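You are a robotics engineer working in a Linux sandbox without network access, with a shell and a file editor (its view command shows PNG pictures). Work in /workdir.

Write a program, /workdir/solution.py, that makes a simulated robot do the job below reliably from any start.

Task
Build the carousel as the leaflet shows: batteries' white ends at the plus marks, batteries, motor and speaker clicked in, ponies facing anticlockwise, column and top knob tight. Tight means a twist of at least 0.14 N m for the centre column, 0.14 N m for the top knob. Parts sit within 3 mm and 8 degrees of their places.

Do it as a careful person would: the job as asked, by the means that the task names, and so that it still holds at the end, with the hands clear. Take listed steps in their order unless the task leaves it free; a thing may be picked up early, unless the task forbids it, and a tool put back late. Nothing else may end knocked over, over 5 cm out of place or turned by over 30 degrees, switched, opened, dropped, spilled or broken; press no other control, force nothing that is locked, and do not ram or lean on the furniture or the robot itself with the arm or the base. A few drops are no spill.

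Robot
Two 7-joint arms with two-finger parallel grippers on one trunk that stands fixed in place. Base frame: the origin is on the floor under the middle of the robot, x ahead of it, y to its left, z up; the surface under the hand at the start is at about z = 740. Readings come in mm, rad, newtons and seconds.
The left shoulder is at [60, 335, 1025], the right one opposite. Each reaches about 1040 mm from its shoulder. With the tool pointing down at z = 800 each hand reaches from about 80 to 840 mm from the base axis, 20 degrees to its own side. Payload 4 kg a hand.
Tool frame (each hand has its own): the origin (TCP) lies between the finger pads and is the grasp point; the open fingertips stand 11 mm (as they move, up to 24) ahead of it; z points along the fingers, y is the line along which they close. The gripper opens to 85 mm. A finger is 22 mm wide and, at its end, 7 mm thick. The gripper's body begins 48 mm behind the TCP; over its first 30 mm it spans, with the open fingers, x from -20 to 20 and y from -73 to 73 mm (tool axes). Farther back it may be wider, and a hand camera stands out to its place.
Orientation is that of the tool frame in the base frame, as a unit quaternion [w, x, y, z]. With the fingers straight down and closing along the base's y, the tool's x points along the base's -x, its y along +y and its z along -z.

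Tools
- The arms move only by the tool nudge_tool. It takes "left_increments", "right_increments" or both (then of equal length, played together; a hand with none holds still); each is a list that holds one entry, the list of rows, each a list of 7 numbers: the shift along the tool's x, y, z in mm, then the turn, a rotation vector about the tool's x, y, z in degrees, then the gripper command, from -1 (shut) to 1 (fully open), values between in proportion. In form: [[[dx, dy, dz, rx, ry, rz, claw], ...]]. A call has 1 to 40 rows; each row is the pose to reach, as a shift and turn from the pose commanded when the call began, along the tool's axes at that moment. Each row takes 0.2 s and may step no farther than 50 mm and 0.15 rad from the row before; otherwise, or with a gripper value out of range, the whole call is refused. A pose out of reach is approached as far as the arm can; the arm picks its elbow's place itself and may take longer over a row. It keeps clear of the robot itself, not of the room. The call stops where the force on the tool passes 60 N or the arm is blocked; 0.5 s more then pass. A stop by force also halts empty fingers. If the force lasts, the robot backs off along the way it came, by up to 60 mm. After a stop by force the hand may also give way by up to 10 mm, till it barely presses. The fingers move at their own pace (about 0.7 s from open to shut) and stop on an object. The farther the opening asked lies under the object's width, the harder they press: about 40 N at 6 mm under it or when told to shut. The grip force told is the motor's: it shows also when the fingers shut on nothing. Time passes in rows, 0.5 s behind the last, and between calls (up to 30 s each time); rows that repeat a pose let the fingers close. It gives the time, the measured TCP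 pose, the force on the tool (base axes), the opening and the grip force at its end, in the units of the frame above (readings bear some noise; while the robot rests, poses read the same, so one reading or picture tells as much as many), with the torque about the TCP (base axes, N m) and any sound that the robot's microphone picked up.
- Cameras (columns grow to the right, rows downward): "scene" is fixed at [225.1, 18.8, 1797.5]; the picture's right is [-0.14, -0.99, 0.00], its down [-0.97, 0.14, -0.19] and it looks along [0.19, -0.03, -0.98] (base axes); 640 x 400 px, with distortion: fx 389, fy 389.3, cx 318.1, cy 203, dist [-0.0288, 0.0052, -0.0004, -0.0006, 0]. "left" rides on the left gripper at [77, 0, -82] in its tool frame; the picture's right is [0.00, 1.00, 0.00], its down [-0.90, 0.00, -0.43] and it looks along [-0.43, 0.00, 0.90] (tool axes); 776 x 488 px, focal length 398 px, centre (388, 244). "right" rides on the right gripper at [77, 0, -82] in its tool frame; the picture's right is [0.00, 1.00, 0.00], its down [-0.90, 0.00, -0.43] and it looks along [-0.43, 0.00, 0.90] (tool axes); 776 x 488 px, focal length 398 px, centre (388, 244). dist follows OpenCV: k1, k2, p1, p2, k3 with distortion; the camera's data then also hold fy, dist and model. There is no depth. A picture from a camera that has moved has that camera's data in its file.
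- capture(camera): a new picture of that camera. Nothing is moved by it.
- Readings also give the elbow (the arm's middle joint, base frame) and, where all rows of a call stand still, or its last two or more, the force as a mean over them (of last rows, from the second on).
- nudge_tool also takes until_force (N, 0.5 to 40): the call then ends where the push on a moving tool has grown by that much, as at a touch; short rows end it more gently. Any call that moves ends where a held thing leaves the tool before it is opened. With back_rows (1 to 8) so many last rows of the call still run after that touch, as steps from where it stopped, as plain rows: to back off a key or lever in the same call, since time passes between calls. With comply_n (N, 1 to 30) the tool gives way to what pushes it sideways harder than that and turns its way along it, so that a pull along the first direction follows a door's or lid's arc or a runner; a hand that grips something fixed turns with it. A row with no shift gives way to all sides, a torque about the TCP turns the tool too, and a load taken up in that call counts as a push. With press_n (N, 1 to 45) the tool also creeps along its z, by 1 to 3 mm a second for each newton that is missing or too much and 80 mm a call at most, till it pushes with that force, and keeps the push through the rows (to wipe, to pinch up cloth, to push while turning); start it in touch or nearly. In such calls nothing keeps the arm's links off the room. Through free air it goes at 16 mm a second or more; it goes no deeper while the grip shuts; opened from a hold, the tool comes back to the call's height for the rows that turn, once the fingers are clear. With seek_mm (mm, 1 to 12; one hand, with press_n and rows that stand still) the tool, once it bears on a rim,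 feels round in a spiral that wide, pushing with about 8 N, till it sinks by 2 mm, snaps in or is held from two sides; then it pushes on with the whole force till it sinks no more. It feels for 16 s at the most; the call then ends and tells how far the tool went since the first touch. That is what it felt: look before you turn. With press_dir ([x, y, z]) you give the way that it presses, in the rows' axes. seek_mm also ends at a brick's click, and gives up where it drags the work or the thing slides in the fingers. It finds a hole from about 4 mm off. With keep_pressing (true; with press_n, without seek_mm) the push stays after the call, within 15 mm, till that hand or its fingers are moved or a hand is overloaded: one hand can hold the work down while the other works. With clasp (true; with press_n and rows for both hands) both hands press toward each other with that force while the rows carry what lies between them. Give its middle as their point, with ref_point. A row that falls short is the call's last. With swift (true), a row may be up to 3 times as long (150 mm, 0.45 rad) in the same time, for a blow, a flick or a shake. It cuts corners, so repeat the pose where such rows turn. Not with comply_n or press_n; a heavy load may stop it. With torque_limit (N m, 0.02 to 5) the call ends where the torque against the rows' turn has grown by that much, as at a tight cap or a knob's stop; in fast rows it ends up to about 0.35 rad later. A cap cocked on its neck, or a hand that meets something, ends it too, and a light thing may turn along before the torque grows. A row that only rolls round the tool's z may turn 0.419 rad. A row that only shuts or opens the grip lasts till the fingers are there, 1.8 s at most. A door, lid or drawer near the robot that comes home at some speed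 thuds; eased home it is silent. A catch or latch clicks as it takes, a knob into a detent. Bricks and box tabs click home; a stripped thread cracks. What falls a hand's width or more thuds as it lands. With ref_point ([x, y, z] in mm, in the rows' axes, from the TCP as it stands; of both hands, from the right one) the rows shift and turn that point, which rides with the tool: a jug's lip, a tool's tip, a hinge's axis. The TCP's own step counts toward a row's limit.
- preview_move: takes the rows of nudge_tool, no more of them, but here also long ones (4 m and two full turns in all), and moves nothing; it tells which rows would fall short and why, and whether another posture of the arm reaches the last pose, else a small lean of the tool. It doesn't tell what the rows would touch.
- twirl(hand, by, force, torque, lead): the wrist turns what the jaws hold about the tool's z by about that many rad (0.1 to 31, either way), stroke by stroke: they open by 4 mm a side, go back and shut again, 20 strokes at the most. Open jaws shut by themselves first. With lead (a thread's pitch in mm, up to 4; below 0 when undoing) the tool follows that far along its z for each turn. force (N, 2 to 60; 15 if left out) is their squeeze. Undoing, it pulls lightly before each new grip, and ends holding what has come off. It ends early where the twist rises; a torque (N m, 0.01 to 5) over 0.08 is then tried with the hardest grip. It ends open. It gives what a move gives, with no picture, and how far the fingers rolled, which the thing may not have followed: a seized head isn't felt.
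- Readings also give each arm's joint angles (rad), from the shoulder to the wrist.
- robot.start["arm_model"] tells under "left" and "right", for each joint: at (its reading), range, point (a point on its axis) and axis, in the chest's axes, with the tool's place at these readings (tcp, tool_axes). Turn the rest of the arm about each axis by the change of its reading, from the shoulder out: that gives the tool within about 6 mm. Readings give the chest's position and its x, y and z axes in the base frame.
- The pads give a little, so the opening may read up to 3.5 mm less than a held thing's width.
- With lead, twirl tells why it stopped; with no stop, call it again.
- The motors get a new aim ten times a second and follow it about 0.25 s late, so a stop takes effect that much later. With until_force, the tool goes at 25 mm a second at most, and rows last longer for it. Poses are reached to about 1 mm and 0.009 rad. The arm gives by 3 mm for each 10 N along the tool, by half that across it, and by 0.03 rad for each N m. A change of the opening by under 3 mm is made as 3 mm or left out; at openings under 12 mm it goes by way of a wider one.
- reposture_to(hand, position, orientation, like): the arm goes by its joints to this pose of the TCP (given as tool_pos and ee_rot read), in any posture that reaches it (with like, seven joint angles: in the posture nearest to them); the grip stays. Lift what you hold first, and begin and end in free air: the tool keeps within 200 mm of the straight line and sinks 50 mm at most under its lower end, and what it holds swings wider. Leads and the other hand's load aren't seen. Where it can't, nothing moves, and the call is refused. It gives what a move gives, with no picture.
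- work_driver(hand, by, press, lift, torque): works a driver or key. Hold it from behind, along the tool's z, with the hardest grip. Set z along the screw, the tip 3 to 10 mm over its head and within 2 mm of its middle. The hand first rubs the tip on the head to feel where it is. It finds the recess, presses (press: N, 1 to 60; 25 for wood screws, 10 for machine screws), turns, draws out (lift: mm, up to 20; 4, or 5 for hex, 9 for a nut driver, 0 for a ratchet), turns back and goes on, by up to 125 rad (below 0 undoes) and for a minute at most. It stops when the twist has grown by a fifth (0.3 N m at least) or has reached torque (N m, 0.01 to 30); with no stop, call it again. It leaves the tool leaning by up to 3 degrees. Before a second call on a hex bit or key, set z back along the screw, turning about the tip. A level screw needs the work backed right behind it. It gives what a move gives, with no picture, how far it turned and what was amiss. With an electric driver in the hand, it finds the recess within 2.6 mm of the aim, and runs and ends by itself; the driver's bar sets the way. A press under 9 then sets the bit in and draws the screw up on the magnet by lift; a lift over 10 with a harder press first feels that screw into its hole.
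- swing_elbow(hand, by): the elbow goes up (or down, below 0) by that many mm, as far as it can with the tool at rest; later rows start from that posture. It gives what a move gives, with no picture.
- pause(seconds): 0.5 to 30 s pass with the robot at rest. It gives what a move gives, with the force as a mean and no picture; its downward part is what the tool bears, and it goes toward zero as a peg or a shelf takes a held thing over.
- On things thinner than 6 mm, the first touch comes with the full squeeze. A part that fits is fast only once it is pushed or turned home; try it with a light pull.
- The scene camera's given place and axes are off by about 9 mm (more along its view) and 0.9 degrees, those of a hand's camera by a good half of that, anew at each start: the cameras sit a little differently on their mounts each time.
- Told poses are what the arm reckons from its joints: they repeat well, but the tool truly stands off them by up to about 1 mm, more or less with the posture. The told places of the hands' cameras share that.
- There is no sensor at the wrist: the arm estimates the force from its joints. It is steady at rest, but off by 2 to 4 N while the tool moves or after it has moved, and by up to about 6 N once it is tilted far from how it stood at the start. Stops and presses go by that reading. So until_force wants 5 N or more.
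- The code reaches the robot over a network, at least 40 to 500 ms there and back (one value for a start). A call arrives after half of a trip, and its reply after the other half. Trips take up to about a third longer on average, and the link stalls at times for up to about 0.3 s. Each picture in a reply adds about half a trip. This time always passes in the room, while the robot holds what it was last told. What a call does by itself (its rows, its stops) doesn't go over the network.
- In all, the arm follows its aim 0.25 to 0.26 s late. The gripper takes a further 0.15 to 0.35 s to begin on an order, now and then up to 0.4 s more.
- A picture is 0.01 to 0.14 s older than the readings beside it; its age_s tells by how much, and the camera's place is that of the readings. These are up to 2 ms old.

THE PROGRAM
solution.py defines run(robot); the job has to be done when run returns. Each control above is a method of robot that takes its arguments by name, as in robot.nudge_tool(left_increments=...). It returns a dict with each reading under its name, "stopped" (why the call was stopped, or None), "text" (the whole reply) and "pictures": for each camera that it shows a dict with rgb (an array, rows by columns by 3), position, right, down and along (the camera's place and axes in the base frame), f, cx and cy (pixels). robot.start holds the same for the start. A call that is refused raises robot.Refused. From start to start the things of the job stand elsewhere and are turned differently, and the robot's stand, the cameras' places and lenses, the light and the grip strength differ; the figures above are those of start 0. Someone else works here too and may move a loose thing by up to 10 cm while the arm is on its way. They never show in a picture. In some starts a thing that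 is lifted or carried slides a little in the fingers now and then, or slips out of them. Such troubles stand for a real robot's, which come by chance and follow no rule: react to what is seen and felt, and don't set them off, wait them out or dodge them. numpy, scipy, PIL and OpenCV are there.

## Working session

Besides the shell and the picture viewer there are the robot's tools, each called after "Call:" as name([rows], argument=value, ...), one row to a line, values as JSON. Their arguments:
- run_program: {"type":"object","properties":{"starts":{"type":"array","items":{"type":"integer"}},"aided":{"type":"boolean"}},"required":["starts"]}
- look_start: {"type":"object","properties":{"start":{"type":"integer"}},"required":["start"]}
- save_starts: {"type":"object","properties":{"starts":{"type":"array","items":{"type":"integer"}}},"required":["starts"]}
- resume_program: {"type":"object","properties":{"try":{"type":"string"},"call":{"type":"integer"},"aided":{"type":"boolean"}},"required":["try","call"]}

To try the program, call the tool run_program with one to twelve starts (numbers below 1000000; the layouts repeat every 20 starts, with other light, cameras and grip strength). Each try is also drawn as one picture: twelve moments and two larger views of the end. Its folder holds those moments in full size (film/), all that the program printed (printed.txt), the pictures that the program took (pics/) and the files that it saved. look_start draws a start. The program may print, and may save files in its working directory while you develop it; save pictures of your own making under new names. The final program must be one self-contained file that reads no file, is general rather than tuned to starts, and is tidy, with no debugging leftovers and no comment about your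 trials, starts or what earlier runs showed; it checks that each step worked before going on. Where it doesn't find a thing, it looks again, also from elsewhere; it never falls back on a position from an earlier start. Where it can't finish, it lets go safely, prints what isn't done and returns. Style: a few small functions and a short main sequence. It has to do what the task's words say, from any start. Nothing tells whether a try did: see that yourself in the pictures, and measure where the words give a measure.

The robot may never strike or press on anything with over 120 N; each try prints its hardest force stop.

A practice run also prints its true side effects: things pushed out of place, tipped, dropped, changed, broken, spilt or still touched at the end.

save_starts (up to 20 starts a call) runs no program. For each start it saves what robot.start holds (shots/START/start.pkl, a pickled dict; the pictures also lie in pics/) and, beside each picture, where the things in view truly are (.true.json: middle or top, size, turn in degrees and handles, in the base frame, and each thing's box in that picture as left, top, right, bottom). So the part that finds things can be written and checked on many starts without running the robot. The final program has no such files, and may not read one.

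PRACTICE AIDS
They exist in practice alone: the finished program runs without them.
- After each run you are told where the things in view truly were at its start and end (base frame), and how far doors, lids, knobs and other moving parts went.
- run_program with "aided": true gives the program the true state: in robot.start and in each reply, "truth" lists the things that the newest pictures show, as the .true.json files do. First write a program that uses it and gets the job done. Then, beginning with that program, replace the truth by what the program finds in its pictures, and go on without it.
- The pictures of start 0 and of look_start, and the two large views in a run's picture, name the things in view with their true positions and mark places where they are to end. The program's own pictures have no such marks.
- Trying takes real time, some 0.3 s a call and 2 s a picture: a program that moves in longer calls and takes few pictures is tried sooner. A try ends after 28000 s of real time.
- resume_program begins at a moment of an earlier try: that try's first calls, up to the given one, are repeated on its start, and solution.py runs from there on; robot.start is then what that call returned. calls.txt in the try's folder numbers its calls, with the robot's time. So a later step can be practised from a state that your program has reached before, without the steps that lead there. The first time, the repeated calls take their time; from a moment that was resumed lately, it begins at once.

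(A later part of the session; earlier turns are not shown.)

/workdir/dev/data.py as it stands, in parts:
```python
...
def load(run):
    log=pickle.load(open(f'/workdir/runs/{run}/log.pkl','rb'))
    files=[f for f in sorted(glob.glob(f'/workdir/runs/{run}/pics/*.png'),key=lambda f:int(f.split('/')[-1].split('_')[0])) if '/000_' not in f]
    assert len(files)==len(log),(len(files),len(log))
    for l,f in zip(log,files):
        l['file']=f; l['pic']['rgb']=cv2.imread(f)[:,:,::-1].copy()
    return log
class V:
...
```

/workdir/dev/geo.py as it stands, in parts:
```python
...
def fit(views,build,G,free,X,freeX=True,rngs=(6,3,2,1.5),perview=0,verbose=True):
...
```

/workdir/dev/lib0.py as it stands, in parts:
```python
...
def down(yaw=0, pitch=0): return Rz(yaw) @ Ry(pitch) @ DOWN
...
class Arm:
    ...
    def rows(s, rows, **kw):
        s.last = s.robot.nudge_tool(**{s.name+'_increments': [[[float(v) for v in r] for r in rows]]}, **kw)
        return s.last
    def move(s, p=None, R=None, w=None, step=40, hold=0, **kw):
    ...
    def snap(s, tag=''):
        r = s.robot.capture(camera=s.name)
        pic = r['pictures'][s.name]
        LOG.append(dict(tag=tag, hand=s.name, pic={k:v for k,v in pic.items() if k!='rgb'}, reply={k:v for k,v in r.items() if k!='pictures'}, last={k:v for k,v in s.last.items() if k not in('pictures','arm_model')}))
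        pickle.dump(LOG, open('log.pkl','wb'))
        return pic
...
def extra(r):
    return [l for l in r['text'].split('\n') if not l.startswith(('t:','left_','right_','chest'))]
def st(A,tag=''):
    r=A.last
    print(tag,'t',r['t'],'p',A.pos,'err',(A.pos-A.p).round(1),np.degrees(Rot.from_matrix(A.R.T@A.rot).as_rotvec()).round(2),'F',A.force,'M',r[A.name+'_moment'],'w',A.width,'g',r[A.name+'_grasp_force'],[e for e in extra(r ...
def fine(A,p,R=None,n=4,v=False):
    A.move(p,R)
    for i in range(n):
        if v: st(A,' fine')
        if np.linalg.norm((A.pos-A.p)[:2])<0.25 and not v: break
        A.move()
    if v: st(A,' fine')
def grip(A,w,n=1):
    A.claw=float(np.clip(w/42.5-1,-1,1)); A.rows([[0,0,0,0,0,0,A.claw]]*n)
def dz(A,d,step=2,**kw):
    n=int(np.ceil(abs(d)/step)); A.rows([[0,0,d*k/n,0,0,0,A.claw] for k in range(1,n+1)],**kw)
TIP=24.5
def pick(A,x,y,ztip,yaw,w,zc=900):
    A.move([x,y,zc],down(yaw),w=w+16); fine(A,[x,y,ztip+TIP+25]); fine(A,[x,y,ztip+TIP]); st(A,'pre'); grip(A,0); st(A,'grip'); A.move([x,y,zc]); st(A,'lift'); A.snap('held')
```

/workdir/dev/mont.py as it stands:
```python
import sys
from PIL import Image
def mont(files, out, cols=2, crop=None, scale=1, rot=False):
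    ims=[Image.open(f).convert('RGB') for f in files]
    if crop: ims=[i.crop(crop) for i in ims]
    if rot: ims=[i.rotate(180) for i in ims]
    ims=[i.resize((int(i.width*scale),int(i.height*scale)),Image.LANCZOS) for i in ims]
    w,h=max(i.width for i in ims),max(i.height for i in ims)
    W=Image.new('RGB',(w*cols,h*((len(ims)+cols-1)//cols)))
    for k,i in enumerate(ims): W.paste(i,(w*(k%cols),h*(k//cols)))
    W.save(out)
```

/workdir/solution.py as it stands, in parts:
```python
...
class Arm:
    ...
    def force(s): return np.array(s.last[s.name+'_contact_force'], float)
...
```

Call:
run_program(starts=[0], aided=true)

```text
start 0: the program ran to its end; ended at 200 s after 170 calls; force stops 0; side effects: none; picture: runs/004_start0/film.png
truly, at the start (base frame, mm): carousel base middle [552.0, -60.0, 768.0], turned -90.0 degrees; crown gear middle [448.0, -318.0, 748.0], turned -99.0 degrees; turntable middle [569.0, 299.0, 748.0], turned 47.0 degrees; pony middle [342.0, 152.0, 787.0], turned -90.0 degrees; pony middle [342.0, 86.0, 787.0], turned -90.0 degrees; pony middle [341.0, 20.0, 787.0], turned -90.0 degrees; pony middle [392.0, 152.0, 787.0], turned -90.0 degrees; pony middle [392.0, 86.0, 787.0], turned -90.0 degrees; pony middle [391.0, 20.0, 787.0], turned -90.0 degrees; striped canopy middle [635.0, -257.0, 760.0], turned 4.0 degrees; collar middle [522.0, -263.0, 744.0], turned -144.0 degrees; battery middle [472.0, -379.0, 747.0], turned 91.0 degrees; battery middle [478.0, -187.0, 747.0], turned 169.0 degrees; carousel motor middle [396.0, -77.0, 747.0], turned -140.0 degrees; speaker middle [608.0, 78.0, 746.0], turned 71.0 degrees; centre column middle [655.0, -382.0, 801.0], turned -74.0 degrees
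truly, at the end (base frame, mm): carousel base middle [551.0, -59.0, 768.0], turned -98.0 degrees; crown gear middle [551.0, -59.0, 763.0], turned -92.0 degrees; turntable middle [569.0, 299.0, 748.0], turned 47.0 degrees; pony middle [342.0, 152.0, 787.0], turned -90.0 degrees; pony middle [342.0, 86.0, 787.0], turned -90.0 degrees; pony middle [341.0, 20.0, 787.0], turned -90.0 degrees; pony middle [392.0, 152.0, 787.0], turned -90.0 degrees; pony middle [392.0, 86.0, 787.0], turned -90.0 degrees; pony middle [391.0, 20.0, 787.0], turned -90.0 degrees; striped canopy middle [635.0, -257.0, 760.0], turned 4.0 degrees; collar middle [522.0, -263.0, 744.0], turned -144.0 degrees; battery middle [545.0, -101.0, 755.0], turned -98.0 degrees; battery middle [478.0, -187.0, 747.0], turned 169.0 degrees; carousel motor middle [587.0, -64.0, 753.0], turned -98.0 degrees; speaker middle [501.0, -52.0, 750.0], turned 64.0 degrees; top knob middle [463.0, -429.0, 755.0], turned -176.0 degrees
e tool's z of: [1.222, -5.934]"]
[('carousel base', [552.0, -59.0, 768.0], -90.0, 0), ('battery', [552.0, -102.0, 755.0], -90.0, 5), ('carousel motor', [589.0, -59.0, 753.0], -90.0, 0), ('speaker', [502.0, -59.0, 750.0], 72.0, 0)]
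pre t 171.7 p [ 448.1 -317.5  771.6] err [0.7 0.1 0.1] [ 0.4   0.1  -0.12] F [ 1.1 -0.3  0.3] M [0.12, 0.26, 0.04] w 34.8 g 0.0 []
grip t 173.2 p [ 448.2 -317.9  772.1] err [ 0.8 -0.3  0.6] [ 0.36 -0.01 -0.01] F [ 0.6 -0.4  2.1] M [0.12, 0.23, 0.06] w 18.8 g 40.2 []
lift t 174.7 p [ 446.6 -317.   899.7] err [-0.8  0.6 -0.3] [ 0.    0.   -0.12] F [ 3.3 -1.1  0.4] M [0.21, 0.53, -0.08] w 18.8 g 40.2 []
over t 183.1 p [551.7 -59.5 829.8] err [0.3 0.  0.3] [-0.27  0.31 -0.34] F [ 1.4 -0.2 -0.5] M [0.39, 0.15, -0.1] w 18.8 g 39.3 []
down t 188.9 p [551.8 -59.6 786.4] err [  0.4  -0.1 -43.1] [-0.27  0.31 -0.2 ] F [-0.2  1.1  2.2] M [-0.04, -0.13, 0.11] w 18.8 g 39.6 ["stopped in row 24 (right hand): the force on the tool changed by as much as was asked; the commanded pose now lies on the row's line, as far along as the tool got"]
twist t 190.4 p [550.9 -60.  786.6] err [ -0.5  -0.5 -42.9] [-0.3  0.2  4.8] F [2.  0.1 1.2] M [-0.03, 0.17, 0.32] w 18.8 g 40.0 []
[('carousel base', [551.0, -59.0, 768.0], -90.0, 0), ('crown gear', [551.0, -59.0, 763.0], -95.0, 1)]
twist t 191.7 p [551.  -60.  786.6] err [ -0.4  -0.5 -42.9] [-0.19  0.17  9.62] F [ 2.3 -0.5 -0.3] M [0.2, 0.28, 0.42] w 18.8 g 39.9 []
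[('carousel base', [551.0, -59.0, 768.0], -90.0, 0), ('crown gear', [551.0, -59.0, 763.0], -100.0, 1)]
twist t 193.0 p [551.2 -59.8 786.6] err [ -0.2  -0.3 -42.9] [-0.16  0.28 14.67] F [ 1.4 -2.  -0.4] M [0.19, 0.32, 0.36] w 18.8 g 39.5 []
[('carousel base', [551.0, -59.0, 768.0], -95.0, 0), ('crown gear', [551.0, -59.0, 763.0], -105.0, 1)]
twist t 194.3 p [551.6 -59.4 786.5] err [  0.2   0.1 -43. ] [-0.19  0.17 19.8 ] F [-0.1 -0.9  0.2] M [0.0, 0.13, 0.05] w 18.8 g 40.3 []
[('carousel base', [552.0, -59.0, 768.0], -100.0, 0), ('crown gear', [552.0, -59.0, 763.0], -110.0, 1)]
twist t 195.6 p [551.5 -58.9 786.9] err [  0.1   0.6 -42.6] [-0.19  0.17  9.99] F [ 2.3 -1.4  0.3] M [0.31, 0.27, 0.02] w 18.8 g 39.5 []
[('carousel base', [552.0, -59.0, 768.0], -100.0, 0), ('crown gear', [551.0, -58.0, 763.0], -100.0, 1)]
twist t 196.8 p [551.2 -58.5 786.9] err [ -0.2   1.  -42.6] [-0.05  0.25  0.13] F [ 0.4  1.4 -1.4] M [0.07, 0.28, 0.05] w 18.8 g 39.4 []
[('carousel base', [551.0, -58.0, 768.0], -99.0, 0), ('crown gear', [551.0, -58.0, 763.0], -90.0, 1)]
```

```bash
cd /workdir; d=$(ls -d runs/* | tail -1); head -c 11000 $d/printed.txt
```

```text
 fine t 7.9 p [ 529.  -189.8  771.3] err [-1.   0.2 -0.7] [0.08 0.24 0.  ] F [ 1.7 -0.4  0.9] M [0.31, 0.5, -0.07] w 0.0 g 29.4 []
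 fine t 8.8 p [ 530.5 -190.4  772.8] err [ 0.5 -0.4  0.8] [-0.    0.16  0.  ] F [ 1.2 -0.1  1.8] M [0.23, 0.39, -0.12] w 0.0 g 29.4 []
 fine t 9.6 p [ 530.7 -189.   771.9] err [ 0.7  1.  -0.1] [ 0.08 -0.24  0.  ] F [1.6 0.1 1.2] M [0.09, 0.33, -0.07] w 0.0 g 29.7 []
 fine t 10.5 p [ 528.9 -190.8  771.8] err [-1.1 -0.8 -0.2] [-0.    0.16  0.  ] F [2.2 0.4 1.3] M [0.06, 0.47, -0.02] w 0.0 g 29.8 []
 fine t 11.4 p [ 530.9 -189.5  772. ] err [0.9 0.5 0. ] [ 0.   -0.16  0.  ] F [-1.   0.6  0.5] M [0.04, -0.07, -0.07] w 0.0 g 29.2 []
 fine t 12.2 p [ 529.3 -191.2  771.8] err [-0.7 -1.2 -0.2] [-0.    0.16  0.08] F [1.9 2.  1.8] M [-0.04, 0.27, -0.08] w 0.0 g 29.6 []
touch t 17.7 p [ 529.1 -190.7  765.5] err [-0.9 -0.7 -6.5] [-0.    0.16  0.  ] F [ 1.5  1.  -0.7] M [0.06, 0.35, -0.02] w 0.0 g 29.6 []
touch t 18.6 p [ 529.3 -190.7  764.7] err [-0.7 -0.7 -7.3] [-0.    0.16  0.  ] F [1.5 2.4 2. ] M [-0.22, 0.38, -0.01] w 0.0 g 29.4 []
touch t 19.4 p [ 530.1 -190.4  764.1] err [ 0.1 -0.4 -7.9] [-0.    0.16  0.  ] F [1.  2.4 2.3] M [-0.24, 0.29, -0.01] w 0.0 g 29.8 []
touch t 20.3 p [ 530.  -190.3  764.1] err [ 0.  -0.3 -7.9] [-0.08  0.24  0.  ] F [1.  1.8 2. ] M [-0.16, 0.16, -0.01] w 0.0 g 29.1 []
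touch t 21.2 p [ 530.  -190.3  764. ] err [ 0.  -0.3 -8. ] [-0.08  0.08  0.  ] F [0.2 1.6 4.9] M [-0.19, 0.2, -0.02] w 0.0 g 29.7 []
 fine t 23.4 p [ 530.  -189.2  771.4] err [ 0.   0.8 -0.6] [-0.    0.16  0.  ] F [ 1.8 -0.7  0.6] M [0.22, 0.29, -0.01] w 14.0 g 0.1 []
 fine t 24.3 p [ 529.9 -190.3  772.8] err [-0.1 -0.3  0.8] [ 0.   -0.32  0.  ] F [ 2.3  0.6 -0.7] M [0.04, 0.36, -0.04] w 14.0 g 0.1 []
 fine t 25.1 p [ 529.8 -190.3  771.5] err [-0.2 -0.3 -0.5] [-0.    0.16  0.  ] F [ 2.6 -0.4 -0.7] M [0.27, 0.4, 0.03] w 14.0 g 0.0 []
 fine t 26.0 p [ 530.1 -190.2  771.7] err [ 0.1 -0.2 -0.3] [-0.08  0.08  0.  ] F [ 2.8 -0.5 -0.6] M [0.27, 0.42, 0.02] w 14.0 g 0.0 []
 fine t 26.9 p [ 530.5 -189.2  772.9] err [0.5 0.8 0.9] [ 0.08 -0.41  0.  ] F [0.5 1.9 0.2] M [0.01, 0.09, -0.09] w 14.0 g 0.0 []
 fine t 27.8 p [ 530.  -190.5  771.7] err [ 0.  -0.5 -0.3] [0.08 0.08 0.  ] F [ 1.7 -0.8  0.6] M [0.38, 0.26, 0.04] w 14.0 g 0.1 []
touch t 33.0 p [ 529.4 -190.4  765.5] err [-0.6 -0.4 -6.5] [-0.08  0.08  0.  ] F [-0.2  0.2  1.9] M [0.12, 0.04, 0.09] w 14.0 g 0.1 []
touch t 33.9 p [ 529.4 -190.5  764.5] err [-0.6 -0.5 -7.5] [-0.08  0.08  0.  ] F [ 1.6 -0.2  1.5] M [0.11, 0.26, 0.06] w 14.0 g 0.1 []
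touch t 34.8 p [ 529.4 -190.4  764.4] err [-0.6 -0.4 -7.6] [-0.08  0.08  0.  ] F [ 1.1 -0.2  3.4] M [0.09, 0.28, 0.05] w 14.0 g 0.3 []
touch t 35.7 p [ 529.4 -190.4  764.4] err [-0.6 -0.4 -7.6] [-0.08  0.08  0.  ] F [ 0.5 -0.6  6. ] M [0.1, 0.3, 0.09] w 14.0 g 0.1 []
touch t 36.5 p [ 529.4 -190.4  764.4] err [-0.6 -0.4 -7.6] [-0.08  0.08  0.  ] F [ 0.  -0.8  7.8] M [0.09, 0.32, 0.06] w 14.0 g 0.2 []
 fine t 38.8 p [ 530.2 -189.4  771.7] err [ 0.2  0.6 -0.3] [0.32 0.16 0.  ] F [-0.7  0.8  0.1] M [-0.13, 0.02, 0.1] w 28.0 g 0.0 []
 fine t 39.7 p [ 529.6 -190.7  771.5] err [-0.4 -0.7 -0.5] [-0.24  0.08  0.  ] F [-0.5 -0.1  1.1] M [0.05, 0.07, -0.06] w 28.0 g 0.0 []
 fine t 40.6 p [ 530.3 -189.4  772. ] err [0.3 0.6 0. ] [ 0.08 -0.08  0.  ] F [ 3.2 -0.1  0.3] M [0.06, 0.48, -0.03] w 28.0 g 0.0 []
 fine t 41.4 p [ 529.  -190.2  772.2] err [-1.  -0.2  0.2] [ 0.08 -0.24  0.  ] F [1.5 1.3 0.3] M [-0.09, 0.31, -0.03] w 28.0 g 0.1 []
 fine t 42.3 p [ 530.9 -189.9  772.7] err [0.9 0.1 0.7] [ 0.   -0.16  0.08] F [ 0.4 -1.6 -0.7] M [0.22, 0.14, 0.02] w 28.0 g 0.1 []
 fine t 43.2 p [ 529.4 -190.1  771.6] err [-0.6 -0.1 -0.4] [-0.    0.32  0.16] F [ 2.8 -0.2  2.4] M [0.08, 0.59, 0.05] w 28.0 g 0.1 []
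touch t 48.5 p [ 530.5 -190.3  765.4] err [ 0.5 -0.3 -6.6] [-0.    0.32  0.16] F [0.6 1.1 2.4] M [0.09, 0.28, 0.14] w 28.0 g 0.0 []
touch t 49.3 p [ 530.6 -190.2  764.2] err [ 0.6 -0.2 -7.8] [-0.    0.32  0.16] F [1.8 2.2 2.4] M [-0.07, 0.47, 0.13] w 28.0 g 0.1 []
touch t 50.2 p [ 530.8 -190.2  763.7] err [ 0.8 -0.2 -8.3] [-0.    0.32  0.16] F [ 1.7 -0.7  1.5] M [0.25, 0.41, 0.11] w 28.0 g 0.1 []
touch t 51.0 p [ 530.4 -190.1  763.7] err [ 0.4 -0.1 -8.3] [-0.08  0.24  0.16] F [ 3.  -0.9  3.1] M [0.22, 0.42, 0.12] w 28.0 g 0.1 []
touch t 51.9 p [ 530.1 -190.1  763.8] err [ 0.1 -0.1 -8.2] [-0.    0.32  0.  ] F [ 1.8 -1.   5.3] M [0.2, 0.42, 0.14] w 28.0 g 0.0 []
pre t 65.8 p [ 471.9 -378.1  767.1] err [ 0.1  0.5 -0.4] [-0.11 -0.    0.13] F [ 1.3 -0.1  0.2] M [0.16, 0.45, -0.07] w 30.8 g 0.2 []
grip t 67.3 p [ 471.9 -378.1  767.1] err [ 0.1  0.5 -0.4] [-0.11 -0.   -0.45] F [ 1.1 -2.3  1. ] M [0.44, 0.36, -0.11] w 14.0 g 40.0 []
lift t 68.8 p [ 470.9 -378.3  900.3] err [-0.9  0.3  0.3] [0.   0.   0.24] F [0.  0.3 0. ] M [0.14, -0.05, -0.2] w 14.0 g 40.1 []
over t 80.0 p [ 551.9 -101.8  791.4] err [ 0.5  0.7 -0.1] [ 0.11  0.   -0.46] F [ 0.1 -0.5  1.8] M [0.17, -0.09, -0.01] w 14.0 g 39.3 []
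down t 83.0 p [ 551.8 -102.7  776. ] err [  0.4  -0.2 -15.5] [ 0.11  0.   -0.46] F [ 0.2 -1.8 -0.8] M [0.43, 0.18, 0.15] w 14.0 g 39.9 ['heard: snap', "stopped in row 10 (right hand): the force on the tool changed by as much as was asked; the commanded pose now lies on the row's line, as far along as the tool got"]
press t 84.8 p [ 552.1 -102.3  773.9] err [  0.7   0.2 -17.6] [ 0.11  0.23 -0.46] F [-2.6 -3.5 18.5] M [0.18, 0.55, 0.2] w 14.0 g 39.9 []
relax t 86.2 p [ 552.2 -102.1  773.9] err [  0.8   0.4 -17.6] [ 0.11  0.23 -0.46] F [-1.  -2.6 13.6] M [0.18, 0.54, 0.21] w 14.0 g 39.7 []
open t 88.3 p [ 552.3 -102.2  774.2] err [  0.9   0.3 -17.3] [ 0.11  0.   -0.46] F [ 1.9 -0.6  1. ] M [0.3, 0.35, 0.23] w 22.4 g 0.0 []
short [ 551.4 -102.5  860. ] [ 551.3 -102.4  852.4] ["right joints allow a turn about the tool's z of: [3.316, -4.189]"]
[('carousel base', [552.0, -59.0, 768.0], -90.0, 0), ('battery', [552.0, -102.0, 755.0], -90.0, 4)]
pre t 104.8 p [398.7 -79.2 769.4] err [ 0.8 -0.3 -0.1] [0.   0.   0.31] F [ 0.3 -0.3  0. ] M [0.08, 0.29, -0.1] w 36.4 g 0.1 []
grip t 106.3 p [398.6 -79.1 769.4] err [ 0.7 -0.2 -0.1] [0.   0.   0.31] F [ 0.2 -0.3  0.1] M [0.1, 0.29, -0.09] w 20.0 g 39.4 []
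lift t 107.9 p [397.4 -78.4 900.4] err [-0.5  0.5  0.4] [0.   0.   0.16] F [1.3 0.6 2.1] M [0.11, 0.38, -0.01] w 20.0 g 39.3 []
over t 112.4 p [591.6 -59.5 791.9] err [0.2 0.  0.4] [-0.23  0.11  0.11] F [2.3 0.5 0.3] M [0.06, 0.29, -0.1] w 20.0 g 39.5 []
down t 115.5 p [591.  -59.7 776.1] err [ -0.4  -0.2 -15.4] [-0.23  0.    0.11] F [ 2.2 -1.1  1.1] M [0.32, 0.46, -0.07] w 20.0 g 39.0 ["stopped in row 11 (right hand): the force on the tool changed by as much as was asked; the commanded pose now lies on the row's line, as far along as the tool got"]
press t 117.4 p [591.5 -59.3 775.9] err [  0.1   0.2 -15.6] [-0.11 -0.23  0.23] F [-4.  -1.7 19.1] M [-0.12, 0.53, -0.05] w 20.0 g 40.4 []
relax t 118.7 p [591.9 -59.  776.1] err [  0.5   0.5 -15.4] [-0.11 -0.11  0.11] F [-2.7 -1.1 14.6] M [-0.03, 0.46, -0.04] w 20.0 g 39.5 []
open t 120.9 p [591.8 -59.1 776.2] err [  0.4   0.4 -15.3] [-0.11 -0.11  0.23] F [ 0.4 -0.7  0.2] M [0.2, 0.25, -0.09] w 27.6 g 0.0 []
short [591.4 -59.5 860. ] [590.4 -59.7 851.7] ["right joints allow a turn about the tool's z of: [6.283, -1.047]"]
[('carousel base', [551.0, -59.0, 768.0], -90.0, 0), ('battery', [551.0, -102.0, 755.0], -90.0, 5), ('carousel motor', [589.0, -59.0, 753.0], -90.0, 0)]
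pre t 136.2 p [608.1  78.1 769.9] err [-0.1  0.4 -0.6] [-0.34  0.34  0.11] F [-1.1  0.2  0.3] M [0.15, -0.23, 0.02] w 44.0 g 0.0 []
grip t 137.7 p [608.1  78.1 770. ] err [-0.1  0.4 -0.5] [-0.34  0.34  0.11] F [-1.2  0.4  0.5] M [0.14, -0.24, 0.02] w 28.0 g 39.9 []
lift t 139.2 p [607.7  78.5 900.4] err [-0.5  0.8  0.4] [ 0.   -0.11  0.  ] F [ 0.3 -0.1 -0.2] M [0.17, 0.01, 0.04] w 28.0 g 40.3 []
over t 145.9 p [501.8 -59.4 793.2] err [0.4 0.1 0.7] [0.23 0.34 0.  ] F [-0.5  0.8 -0.7] M [-0.06, -0.23, -0.05] w 28.0 g 39.8 []
down t 149.0 p [501.3 -59.  775.2] err [ -0.1   0.5 -17.3] [ 0.34 -0.23  0.  ] F [-0.2 -0.7  2. ] M [0.17, -0.19, 0.08] w 28.0 g 39.8 ["stopped in row 11 (left hand): the force on the tool changed by as much as was asked; the commanded pose now lies on the row's line, as far along as the tool got"]
press t 150.9 p [501.3 -59.6 773.9] err [ -0.1  -0.1 -18.6] [ 0.11 -0.34  0.  ] F [-4.8  4.3 19.8] M [0.38, 0.04, 0.04] w 28.0 g 40.0 ['heard: snap']
relax t 152.3 p [501.5 -59.8 773.9] err [  0.1  -0.3 -18.6] [ 0.   -0.23  0.  ] F [-3.   2.2 13.3] M [0.4, 0.0, 0.05] w 28.0 g 40.0 []
open t 154.0 p [501.5 -59.6 773.9] err [  0.1  -0.1 -18.6] [-0.11 -0.23  0.11] F [-0.1 -0.4  1.2] M [0.14, -0.13, 0.0] w 36.4 g 0.0 []
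short [501.4 -59.5 860. ] [501.3 -59.3 853.5] ["left joints allow a turn about the tool's z of: [1.222, -5.934]"]
[('carousel base', [552.0, -59.0, 768.0], -90.0, 0), ('battery', [552.0, -102.0, 755.0], -90.0, 5), ('carousel motor', [589.0, -59.0, 753.0], -90.0, 0), ('speaker', [502.0, -59.0, 750.0], 72.0, 0)]
pre t 171.7 p [ 448.1 -317.5  771.6] err [0.7 0.1 0.1] [ 0.4   0.1  -0.12] F [ 1.1 -0.3  0.3] M [0.12, 0.26, 0.04] w 34.8 g 0.0 []
grip t 173.2 p [ 448.2 -317.9  772.1] err [ 0.8 -0.3  0.6] [ 0.36 -0.01 -0.01] F [ 0.6 -0.4  2.1] M [0.12, 0.23, 0.06] w 18.8 g 40.2 []
lift t 174.7 p [ 446.6 -317.   899.7] err [-0.8  0.6 -0.3] [ 0.    0.   -0.12] F [ 3.3 -1.1  0.4] M [0.21, 0.53, -0.08] w 18.8 g 40.2 []
over t 183.1 p [551.7 -59.5 829.8] err [0.3 0.  0.3] [-0.27  0.31 -0.34] F [ 1.4 -0.2 -0.5] M [0.39, 0.15, -0.1] w 18.8 g 39.3 []
down t 188.9 p [551.8 -59.6 786.4] err [  0.4  -0.1 -43.1] [-0.27  0.31 -0.2 ] F [-0.2  1.1  2.2] M [-0.04, -0.13, 0.11] w 18.8 g 39.6 ["stopped in row 24 (right hand): the force on the tool changed by as much as was asked; the commanded pose now lies on the row's line, as far along as the tool got"]
twist t 190.4 p [550.9 -60.  786.6] err [ -0.5  -0.5 -42.9] [-0.3  0.2  4.8] F [2.  0.1 1.2] M [-0.03, 0.17, 0.32] w 18.8 g 40.0 []
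[('carousel base', [551.0, -59.0, 768.0], -90.0, 0), ('crown gear', [551.0, -59.0, 763.0], -95.0, 1)]
twist t 191.7 p [551.  -60.  786.6] err [ -0.4  -0.5 -42.9] [-0.19  0.17  9.62] F [ 2.3 -0.5 -0.3] M [0.2, 0.28, 0.42] w 18.8 g 39.9 []
[('carousel base', [551.0, -59.0, 768.0], -90.0, 0), ('crown gear', [551.0, -59.0, 763.0], -100.0, 1)]
twist t 193.0 p [551.2 -59.8 786.6] err [ -0.2  -0.3 -42.9] [-0.16  0.28 14.67] F [ 1.4 -2.  -0.4] M [0.19, 0.32, 0.36] w 18.8 g 39.5 []
[('carousel base', [551.0, -59.0, 768.0], -95.0, 0), ('crown gear', [551.0, -59.0, 763.0], -105.0, 1)]
twist t 194.3 p [551.6 -59.4 786.5] err [  0.2   0.1 -43. ] [-0.19  0.17 19.8 ] F [-0.1 -0.9  0.2] M [0.0, 0.13, 0.05] w 18.8 g 40.3 []
[('carousel base', [552.0, -59.0, 768.0], -100.0, 0), ('crown gear', [552.0, -59.0, 763.0], -110.0, 1)]
twist t 195.6 p [551.5 -58.9 786.9] err [  0.1   0.6 -42.6] [-0.19  0.17  9.99] F [ 2.3 -1.4  0.3] M [0.31, 0.27, 0.02] w 18.8 g 39.5 []
[('carousel base', [552.0, -59.0, 768.0], -100.0, 0), ('crown gear', [551.0, -58.0, 763.0], -100.0, 1)]
twist t 1
```

```bash
cd /workdir/dev; python3 -c "
from geo import *
from mont import mont
log=load('004_start0')
X={'right':[0.6,1.8,0.0,-1,1.5,-3.7],'left':[1.4,4.3,2.6,13.9,0.5,5.4]}
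vs=[V(l,X[l['hand']]) for l in log]
G=pickle.load(open('g1.pkl','rb'))[0]; G['yaw']=-8
fit(vs[-1:],base,G,['x','y','yaw'],X,freeX=False)
print([l['tag'] for l in log])
mont([l['file'] for i,l in enumerate(log) if i not in (2,10,11,14)],'/tmp/a.png',6,(258,188,518,488),1.2)
"
cd ..; cat dev/lib0.py > solution.py; cat >> solution.py <<'EOF'

def run(robot):
    robot.start=robot.pause(seconds=0.5)
    L, R = Arm(robot, 'left'), Arm(robot, 'right')
    def tr(A,*n): print([(t['name'],t['centre'],t['yaw'],t['tilt']) for t in A.last['truth'] if t['name'] in n+('carousel base',) and np.hypot(t['centre'][0]-552,t['centre'][1]+60)<80])
    bx,by,yw=550.8,-58.5,-8.4
    R.move([450, -400, 1050], down(-30))
    pick(L,568.4,298.5,747,47.2,26)
    L.move([bx,by,900],down(30+yw)); fine(L,[bx,by,740+58+7+TIP]); st(L,'over'); L.snap('over')
    dz(L,50,2,until_force=6); st(L,'down'); L.snap('in')
    grip(L,36); L.move([bx,by,900]); L.snap('after'); tr(L,'turntable')
    L.move([450, 400, 1050], down(30))
    R.move([600,-380,950],down(-90))
    pick(R,654.8,-381.9,740+62,-90,22,950)
    R.move([bx,by,950]); fine(R,[bx,by,740+59+62+TIP]); st(R,'over'); R.snap('over')
    dz(R,20,1,until_force=6); st(R,'down'); tr(R,'centre column')
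    for k in range(3):
        R.last=robot.twirl(hand='right',by=20,force=15,torque=0.2,lead=1.5); st(R,'twirl'); tr(R,'centre column','turntable')
    R.snap('after')
EOF
```

```text
n 279 med 0.245 x=550.02 y=-58.61 yaw=-8.16
['held', 'over', 'in', 'after', 'held', 'over', 'in', 'after', 'held', 'over', 'in', 'after', 'held', 'over', 'in', 'after']
```

View /tmp/a.png

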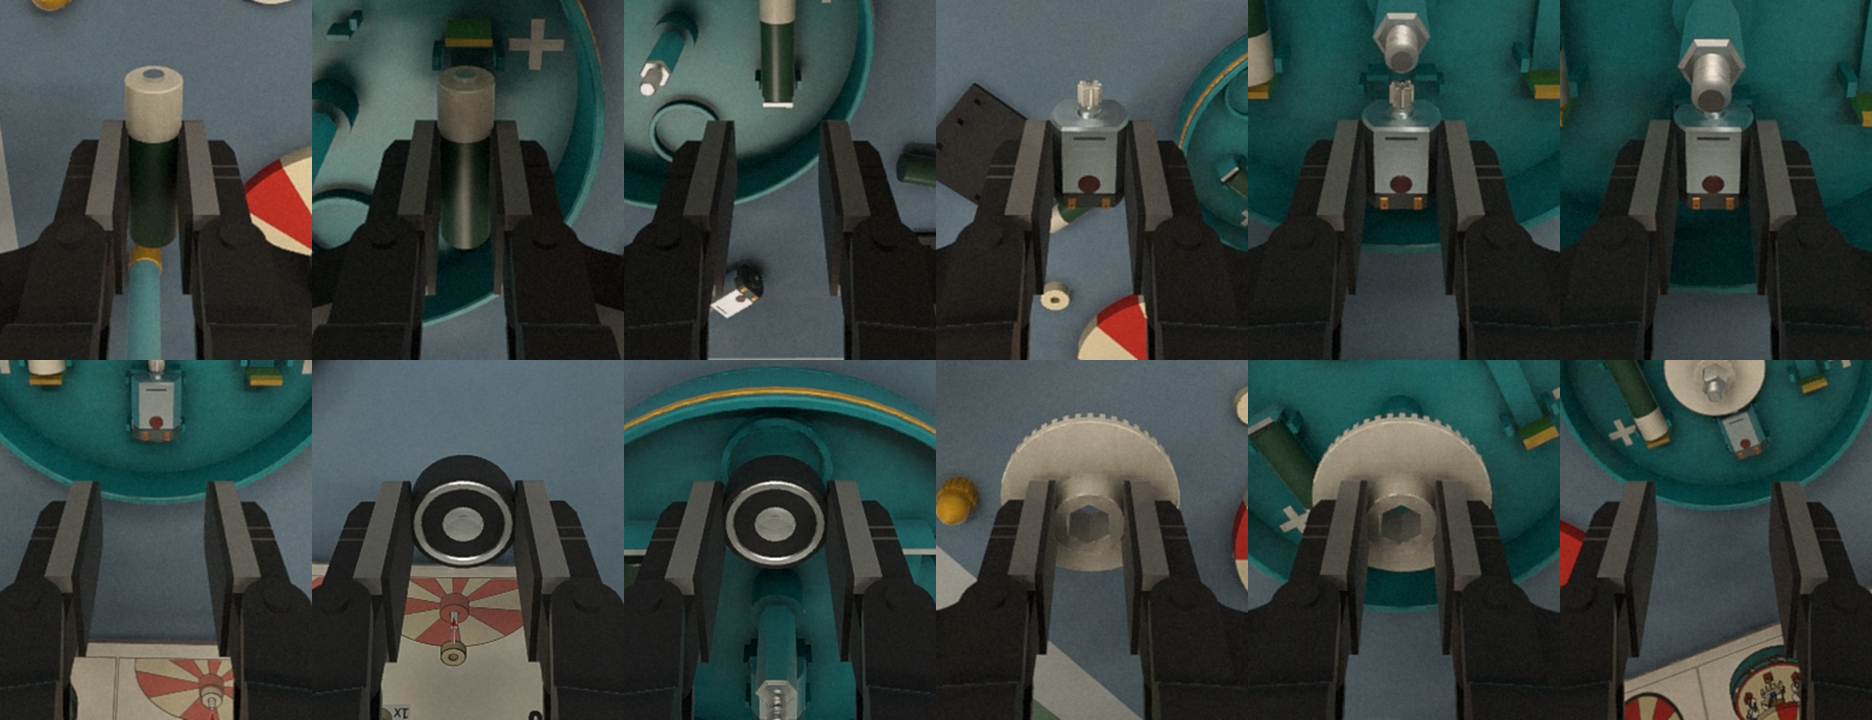

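```bash
cd /workdir; sed -i 's/bx,by,yw=550.8,-58.5,-8.4/bx,by,yw=550.2,-58.6,-8.2/' solution.py
```

```text
(no output)
```

Call:
resume_program(try="004_start0", call=170, aided=true)

```text
start 0: the program ran to its end; ended at 473 s after 53 calls; force stops 0; side effects: none; picture: runs/005_start0/film.png
truly, at the start (base frame, mm): carousel base middle [552.0, -60.0, 768.0], turned -90.0 degrees; crown gear middle [448.0, -318.0, 748.0], turned -99.0 degrees; turntable middle [569.0, 299.0, 748.0], turned 47.0 degrees; pony middle [342.0, 152.0, 787.0], turned -90.0 degrees; pony middle [342.0, 86.0, 787.0], turned -90.0 degrees; pony middle [341.0, 20.0, 787.0], turned -90.0 degrees; pony middle [392.0, 152.0, 787.0], turned -90.0 degrees; pony middle [392.0, 86.0, 787.0], turned -90.0 degrees; pony middle [391.0, 20.0, 787.0], turned -90.0 degrees; striped canopy middle [635.0, -257.0, 760.0], turned 4.0 degrees; collar middle [522.0, -263.0, 744.0], turned -144.0 degrees; battery middle [472.0, -379.0, 747.0], turned 91.0 degrees; battery middle [478.0, -187.0, 747.0], turned 169.0 degrees; carousel motor middle [396.0, -77.0, 747.0], turned -140.0 degrees; speaker middle [608.0, 78.0, 746.0], turned 71.0 degrees; centre column middle [655.0, -382.0, 801.0], turned -74.0 degrees
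truly, at the end (base frame, mm): carousel base middle [551.0, -56.0, 768.0], turned -175.0 degrees; turntable middle [551.0, -57.0, 778.0], turned -55.0 degrees; pony middle [342.0, 152.0, 787.0], turned -90.0 degrees; pony middle [342.0, 86.0, 787.0], turned -90.0 degrees; pony middle [341.0, 20.0, 787.0], turned -90.0 degrees; pony middle [392.0, 152.0, 787.0], turned -90.0 degrees; pony middle [392.0, 86.0, 787.0], turned -90.0 degrees; pony middle [391.0, 20.0, 787.0], turned -90.0 degrees; striped canopy middle [635.0, -257.0, 760.0], turned 4.0 degrees; collar middle [522.0, -263.0, 744.0], turned -144.0 degrees; battery middle [478.0, -187.0, 747.0], turned 169.0 degrees; centre column middle [551.0, -56.0, 847.0], turned -169.0 degrees; top knob middle [463.0, -429.0, 755.0], turned -176.0 degrees; cell rest middle [407.0, -195.0, 745.0], turned -90.0 degrees; pony stand middle [367.0, 86.0, 747.0], turned -90.0 degrees; leaflet middle [835.0, -82.0, 873.0], turned -91.0 degrees
4, -0.02] w 26.0 g 39.8 []
over t 226.6 p [550.  -58.8 829.5] err [-0.2 -0.2  0. ] [-0.02  0.11  0.12] F [-0.4  0.3 -1.2] M [-0.03, -0.18, 0.02] w 26.0 g 39.8 []
down t 231.0 p [550.7 -58.1 801.9] err [  0.5   0.5 -27.6] [0.09 0.13 0.12] F [-0.7  0.5  0.5] M [-0.08, -0.12, 0.06] w 26.0 g 39.7 ["stopped in row 17 (left hand): the force on the tool changed by as much as was asked; the commanded pose now lies on the row's line, as far along as the tool got"]
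[('carousel base', [551.0, -58.0, 768.0], -98.0, 0), ('turntable', [551.0, -58.0, 778.0], 22.0, 0)]
pre t 250.7 p [ 655.  -382.2  826.8] err [ 0.2 -0.3  0.3] [0.08 0.24 0.  ] F [0.5 1.3 0.8] M [-0.13, 0.1, -0.03] w 38.4 g 0.1 []
grip t 252.2 p [ 655.  -382.2  826.8] err [ 0.2 -0.3  0.3] [ 0.16 -0.32  0.  ] F [ 0.6 -1.4  0.5] M [0.21, 0.16, 0.06] w 21.2 g 39.9 []
lift t 253.7 p [ 654.2 -382.5  950.5] err [-0.6 -0.6  0.5] [-0.32  0.16 -0.08] F [ 1.2 -2.5 -2.6] M [0.57, 0.27, 0.11] w 21.2 g 40.2 []
over t 261.2 p [551.1 -58.9 885.6] err [ 0.9 -0.3  0.1] [0.16 0.   0.32] F [ 1.9 -0.4  2. ] M [0.24, 0.49, -0.02] w 21.2 g 39.4 []
down t 265.2 p [551.1 -58.1 876.5] err [ 0.9  0.5 -9. ] [0.16 0.16 0.16] F [ 1.3  1.6 -0.2] M [-0.2, 0.35, -0.04] w 21.2 g 40.0 ["stopped in row 15 (right hand): the force on the tool changed by as much as was asked; the commanded pose now lies on the row's line, as far along as the tool got"]
[('carousel base', [551.0, -58.0, 768.0], -98.0, 0), ('centre column', [551.0, -58.0, 851.0], -74.0, 0)]
twirl t 328.1 p [552.  -58.9 874. ] err [  1.8  -0.3 -11.5] [   0.28   -0.85 -109.92] F [-0.4  0.2 -1.6] M [0.05, 0.1, 0.16] w 32.0 g 0.1 ['fingers rolled: 16.93', 'strokes: 6']
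[('carousel base', [552.0, -59.0, 768.0], -103.0, 0), ('turntable', [552.0, -59.0, 778.0], 17.0, 0), ('centre column', [552.0, -59.0, 849.0], 36.0, 0)]
twirl t 399.8 p [550.4 -59.9 873. ] err [  0.2  -1.3 -12.5] [-9.0000e-02 -9.0000e-02 -1.0992e+02] F [-0.1  0.9  1. ] M [-0.11, 0.15, -0.02] w 32.0 g 0.1 ['fingers rolled: 12.566', 'strokes: 6']
[('carousel base', [549.0, -60.0, 768.0], -8.0, 0), ('turntable', [549.0, -60.0, 778.0], 112.0, 0), ('centre column', [549.0, -60.0, 847.0], 0.0, 0)]
twirl t 472.6 p [550.  -57.2 872.1] err [ -0.2   1.4 -13.4] [   0.28    0.66 -110.15] F [-0.9  0.6 -0.5] M [0.1, 0.16, 0.08] w 31.6 g 0.1 ['fingers rolled: 15.708', 'strokes: 6']
[('carousel base', [551.0, -56.0, 768.0], -175.0, 0), ('turntable', [551.0, -57.0, 778.0], -55.0, 0), ('centre column', [551.0, -56.0, 847.0], -169.0, 0)]
```

```bash
cd /workdir; d=$(ls -d runs/* | tail -1); echo $d; head -c 2300 $d/printed.txt; tail -8 $d/calls.txt
```

```text
runs/005_start0
pre t 213.2 p [568.4 298.2 771.5] err [ 0.  -0.3  0. ] [-0.03  0.36  0.02] F [-1.4  0.4 -0.3] M [0.02, -0.31, 0.0] w 42.4 g 0.1 []
grip t 215.1 p [568.6 298.1 771.8] err [ 0.2 -0.4  0.3] [-0.03  0.36  0.02] F [-1.1  0.3  0.2] M [0.09, -0.23, -0.03] w 26.0 g 39.8 []
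lift t 217.3 p [569.1 298.  899.3] err [ 0.7 -0.5 -0.7] [-0.01 -0.26  0.07] F [-0.8  1.  -1.1] M [-0.07, -0.14, -0.02] w 26.0 g 39.8 []
over t 226.6 p [550.  -58.8 829.5] err [-0.2 -0.2  0. ] [-0.02  0.11  0.12] F [-0.4  0.3 -1.2] M [-0.03, -0.18, 0.02] w 26.0 g 39.8 []
down t 231.0 p [550.7 -58.1 801.9] err [  0.5   0.5 -27.6] [0.09 0.13 0.12] F [-0.7  0.5  0.5] M [-0.08, -0.12, 0.06] w 26.0 g 39.7 ["stopped in row 17 (left hand): the force on the tool changed by as much as was asked; the commanded pose now lies on the row's line, as far along as the tool got"]
[('carousel base', [551.0, -58.0, 768.0], -98.0, 0), ('turntable', [551.0, -58.0, 778.0], 22.0, 0)]
pre t 250.7 p [ 655.  -382.2  826.8] err [ 0.2 -0.3  0.3] [0.08 0.24 0.  ] F [0.5 1.3 0.8] M [-0.13, 0.1, -0.03] w 38.4 g 0.1 []
grip t 252.2 p [ 655.  -382.2  826.8] err [ 0.2 -0.3  0.3] [ 0.16 -0.32  0.  ] F [ 0.6 -1.4  0.5] M [0.21, 0.16, 0.06] w 21.2 g 39.9 []
lift t 253.7 p [ 654.2 -382.5  950.5] err [-0.6 -0.6  0.5] [-0.32  0.16 -0.08] F [ 1.2 -2.5 -2.6] M [0.57, 0.27, 0.11] w 21.2 g 40.2 []
over t 261.2 p [551.1 -58.9 885.6] err [ 0.9 -0.3  0.1] [0.16 0.   0.32] F [ 1.9 -0.4  2. ] M [0.24, 0.49, -0.02] w 21.2 g 39.4 []
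down t 265.2 p [551.1 -58.1 876.5] err [ 0.9  0.5 -9. ] [0.16 0.16 0.16] F [ 1.3  1.6 -0.2] M [-0.2, 0.35, -0.04] w 21.2 g 40.0 ["stopped in row 15 (right hand): the force on the tool changed by as much as was asked; the commanded pose now lies on the row's line, as far along as the tool got"]
[('carousel base', [551.0, -58.0, 768.0], -98.0, 0), ('centre column', [551.0, -58.0, 851.0], -74.0, 0)]
twirl t 328.1 p [552.  -58.9 874. ] err [  1.8  -0.3 -11.5] [   0.28   -0.85 -109.92] F [-0.4  0.2 -1.6] M [0.05, 0.1, 0.16] w 32.0 g 0.1 ['fingers rolled: 16.93', 'strokes: 6']
[('carousel base', [552.0, -59.0, 768.0], -103.0, 0), ('turntable', [552.0, -59.0, 778.0], 17.0, 0), ('centre column', [552.0, -59.0, 849.0], 36.0, 0)]
twirl t 399.8 p [550.4 -59.9 873. ] err [  0.2  -1.3 -12.5] [-9.0000e-02 -9.0000e-02 -1.0992e+02] F [-0216 260.3 s nudge_tool
217 261.2 s nudge_tool
218 261.4 s capture
219 265.2 s nudge_tool
220 328.1 s twirl
221 399.8 s twirl
222 472.6 s twirl
223 472.7 s capture
```

```bash
cd /workdir; cat dev/lib0.py > solution.py; cat >> solution.py <<'EOF'

def run(robot):
    robot.start=robot.pause(seconds=0.5)
    L, R = Arm(robot, 'left'), Arm(robot, 'right')
    def tr(A,*n): return [(t['name'][-4:],*t['centre'],t['yaw']) for t in A.last['truth'] if t['name'] in n+('carousel base',) and np.hypot(t['centre'][0]-552,t['centre'][1]+60)<80]
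    def yaw(A): r=A.rot; return round(np.degrees(np.arctan2(-r[1,0],-r[0,0])),1)
    def s2(tag): print(tag,R.last['t'],R.pos,yaw(R),R.force,R.last['right_moment'][2],[e[:90] for e in extra(R.last) if 'allow' not in e],tr(R,'centre column'))
    def roll(a,step,**kw):
        n=int(np.ceil(abs(a)/step)); return R.rows([[0,0,0,0,0,a*k/n,R.claw] for k in range(1,n+1)],**kw)
    p=R.pos; grip(R,32); roll(-100,20); R.move(p,down(10))
    for k in range(8):
        grip(R,0); s2('grip'); r=roll(280,8,press_n=12,torque_limit=0.25); s2('roll')
        if r['stopped']: break
        p=R.pos; grip(R,32); s2('open'); roll(-280,20); R.move(p,down(10))
    R.last=robot.pause(seconds=1); s2('pause')
    for k in range(14):
        roll(2,1,press_n=30); s2('more')
    grip(R,32); s2('open')
    R.snap('after')
EOF
```

```text
(no output)
```

Call:
resume_program(try="005_start0", call=219, aided=true)

```text
start 0: the program ran to its end; ended at 299 s after 23 calls; force stops 0; side effects: none; picture: runs/006_start0/film.png
truly, at the start (base frame, mm): carousel base middle [552.0, -60.0, 768.0], turned -90.0 degrees; crown gear middle [448.0, -318.0, 748.0], turned -99.0 degrees; turntable middle [569.0, 299.0, 748.0], turned 47.0 degrees; pony middle [342.0, 152.0, 787.0], turned -90.0 degrees; pony middle [342.0, 86.0, 787.0], turned -90.0 degrees; pony middle [341.0, 20.0, 787.0], turned -90.0 degrees; pony middle [392.0, 152.0, 787.0], turned -90.0 degrees; pony middle [392.0, 86.0, 787.0], turned -90.0 degrees; pony middle [391.0, 20.0, 787.0], turned -90.0 degrees; striped canopy middle [635.0, -257.0, 760.0], turned 4.0 degrees; collar middle [522.0, -263.0, 744.0], turned -144.0 degrees; battery middle [472.0, -379.0, 747.0], turned 91.0 degrees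; battery middle [478.0, -187.0, 747.0], turned 169.0 degrees; carousel motor middle [396.0, -77.0, 747.0], turned -140.0 degrees; speaker middle [608.0, 78.0, 746.0], turned 71.0 degrees; centre column middle [655.0, -382.0, 801.0], turned -74.0 degrees
truly, at the end (base frame, mm): carousel base middle [553.0, -57.0, 768.0], turned -98.0 degrees; turntable middle [553.0, -57.0, 778.0], turned 22.0 degrees; pony middle [342.0, 152.0, 787.0], turned -90.0 degrees; pony middle [342.0, 86.0, 787.0], turned -90.0 degrees; pony middle [341.0, 20.0, 787.0], turned -90.0 degrees; pony middle [392.0, 152.0, 787.0], turned -90.0 degrees; pony middle [392.0, 86.0, 787.0], turned -90.0 degrees; pony middle [391.0, 20.0, 787.0], turned -90.0 degrees; striped canopy middle [635.0, -257.0, 760.0], turned 4.0 degrees; collar middle [522.0, -263.0, 744.0], turned -144.0 degrees; battery middle [478.0, -187.0, 747.0], turned 169.0 degrees; centre column middle [553.0, -57.0, 851.0], turned 54.0 degrees; cell rest middle [407.0, -195.0, 745.0], turned -90.0 degrees; pony stand middle [367.0, 86.0, 747.0], turned -90.0 degrees; leaflet middle [835.0, -82.0, 873.0], turned -91.0 degrees; green plug middle [527.0, 530.0, 747.0], turned -90.0 degrees
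grip 271.5 [550.  -58.6 876.6] 9.8 [ 1.1 -1.4  0.5] -0.05 [] [('base', 551.0, -58.0, 768.0, -98.0)]
roll 279.4 [551.2 -58.5 876.3] 166.9 [-1.2  1.4  1.7] 0.02 ['stopped in row 27 (right hand): the torque grew by the amount asked; the commanded pose is'] [('base', 551.0, -58.0, 768.0, -98.0)]
pause 281.1 [551.2 -58.5 876.3] 166.8 [-1.   0.9  1.2] 0.01 [] [('base', 551.0, -58.0, 768.0, -98.0)]
more 282.1 [551.4 -58.3 876.2] 165.1 [-4.2 -3.6 19.7] 0.03 [] [('base', 551.0, -58.0, 768.0, -98.0)]
more 283.2 [551.6 -58.2 876.1] 162.8 [-7.1 -6.8 30.1] 0.02 [] [('base', 551.0, -58.0, 768.0, -98.0)]
more 284.3 [551.9 -57.8 876. ] 160.7 [-5.2 -6.2 30.4] 0.04 [] [('base', 551.0, -58.0, 768.0, -98.0)]
more 285.4 [552.1 -57.8 875.9] 159.0 [-5.6 -5.  26.9] 0.03 [] [('base', 552.0, -58.0, 768.0, -98.0)]
more 286.4 [552.2 -57.6 875.9] 156.9 [-6.6 -4.9 31.4] 0.04 [] [('base', 552.0, -58.0, 768.0, -98.0)]
more 287.5 [552.4 -57.6 875.8] 154.7 [-5.7 -5.  31.2] 0.04 [] [('base', 552.0, -58.0, 768.0, -98.0)]
more 288.6 [552.4 -57.7 875.7] 152.9 [-3.8 -3.  30. ] 0.01 [] [('base', 552.0, -58.0, 768.0, -98.0)]
more 289.6 [552.6 -57.7 875.6] 151.0 [-5.9 -3.9 30.4] 0.04 [] [('base', 552.0, -58.0, 768.0, -98.0)]
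more 290.7 [552.8 -57.6 875.5] 148.8 [-6.  -3.2 29.3] 0.05 [] [('base', 552.0, -57.0, 768.0, -98.0)]
more 291.8 [552.9 -57.5 875.4] 146.8 [-4.1 -4.7 27.5] 0.19 [] [('base', 552.0, -57.0, 768.0, -98.0)]
more 292.8 [553.  -57.3 875.2] 144.8 [-6.3 -4.6 30.8] 0.13 [] [('base', 553.0, -57.0, 768.0, -98.0)]
more 293.9 [553.2 -57.3 875.1] 143.0 [-4.3 -5.8 31.4] 0.1 [] [('base', 553.0, -57.0, 768.0, -98.0)]
more 295.0 [553.3 -57.2 875.1] 140.7 [-4.1 -5.1 29.2] 0.04 [] [('base', 553.0, -57.0, 768.0, -98.0)]
more 296.1 [553.4 -57.1 875. ] 138.9 [-6.2 -3.7 29.5] 0.02 [] [('base', 553.0, -57.0, 768.0, -98.0)]
open 298.2 [553.1 -57.2 875.1] 138.8 [ 0.1 -1.1  0.7] 0.0 [] [('base', 553.0, -57.0, 768.0, -98.0)]
```

```bash
cd /workdir; d=$(ls -d runs/* | tail -1); echo $d; head -n 22 $d/printed.txt
```

```text
runs/006_start0
grip 271.5 [550.  -58.6 876.6] 9.8 [ 1.1 -1.4  0.5] -0.05 [] [('base', 551.0, -58.0, 768.0, -98.0)]
roll 279.4 [551.2 -58.5 876.3] 166.9 [-1.2  1.4  1.7] 0.02 ['stopped in row 27 (right hand): the torque grew by the amount asked; the commanded pose is'] [('base', 551.0, -58.0, 768.0, -98.0)]
pause 281.1 [551.2 -58.5 876.3] 166.8 [-1.   0.9  1.2] 0.01 [] [('base', 551.0, -58.0, 768.0, -98.0)]
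more 282.1 [551.4 -58.3 876.2] 165.1 [-4.2 -3.6 19.7] 0.03 [] [('base', 551.0, -58.0, 768.0, -98.0)]
more 283.2 [551.6 -58.2 876.1] 162.8 [-7.1 -6.8 30.1] 0.02 [] [('base', 551.0, -58.0, 768.0, -98.0)]
more 284.3 [551.9 -57.8 876. ] 160.7 [-5.2 -6.2 30.4] 0.04 [] [('base', 551.0, -58.0, 768.0, -98.0)]
more 285.4 [552.1 -57.8 875.9] 159.0 [-5.6 -5.  26.9] 0.03 [] [('base', 552.0, -58.0, 768.0, -98.0)]
more 286.4 [552.2 -57.6 875.9] 156.9 [-6.6 -4.9 31.4] 0.04 [] [('base', 552.0, -58.0, 768.0, -98.0)]
more 287.5 [552.4 -57.6 875.8] 154.7 [-5.7 -5.  31.2] 0.04 [] [('base', 552.0, -58.0, 768.0, -98.0)]
more 288.6 [552.4 -57.7 875.7] 152.9 [-3.8 -3.  30. ] 0.01 [] [('base', 552.0, -58.0, 768.0, -98.0)]
more 289.6 [552.6 -57.7 875.6] 151.0 [-5.9 -3.9 30.4] 0.04 [] [('base', 552.0, -58.0, 768.0, -98.0)]
more 290.7 [552.8 -57.6 875.5] 148.8 [-6.  -3.2 29.3] 0.05 [] [('base', 552.0, -57.0, 768.0, -98.0)]
more 291.8 [552.9 -57.5 875.4] 146.8 [-4.1 -4.7 27.5] 0.19 [] [('base', 552.0, -57.0, 768.0, -98.0)]
more 292.8 [553.  -57.3 875.2] 144.8 [-6.3 -4.6 30.8] 0.13 [] [('base', 553.0, -57.0, 768.0, -98.0)]
more 293.9 [553.2 -57.3 875.1] 143.0 [-4.3 -5.8 31.4] 0.1 [] [('base', 553.0, -57.0, 768.0, -98.0)]
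more 295.0 [553.3 -57.2 875.1] 140.7 [-4.1 -5.1 29.2] 0.04 [] [('base', 553.0, -57.0, 768.0, -98.0)]
more 296.1 [553.4 -57.1 875. ] 138.9 [-6.2 -3.7 29.5] 0.02 [] [('base', 553.0, -57.0, 768.0, -98.0)]
open 298.2 [553.1 -57.2 875.1] 138.8 [ 0.1 -1.1  0.7] 0.0 [] [('base', 553.0, -57.0, 768.0, -98.0)]
```

```bash
cd /workdir; python3 - <<'EOF'
s=open('solution.py').read()
a=s.index("    for k in range(8):")
s=s[:a]+'''    done=0
    for k in range(8):
        grip(R,0); out=[]
        for j in range(14):
            r=roll(20,5,press_n=8); b=tr(R)[0]
            out.append(f"{R.last['right_moment'][2]}/{R.force[2]:.0f}")
            if [e for e in extra(r) if 'allow' not in e] or abs(b[4]+98)>3: s2('roll'); done+=abs(b[4]+98)>3
            if done>2: break
        print(' '.join(out)); s2('end')
        p=R.pos; grip(R,32); roll(-20*(j+1),20); R.move(p,down(10))
        if done: break
    grip(R,0)
    for f in (0,4,8,12,16,22,30,40):
        for k in range(3):
            roll(10,2,**(dict(press_n=f) if f else {})); s2(f'more{f}')
    grip(R,32); s2('open')
    R.snap('after')
'''
open('solution.py','w').write(s)
EOF
```

```text
(no output)
```

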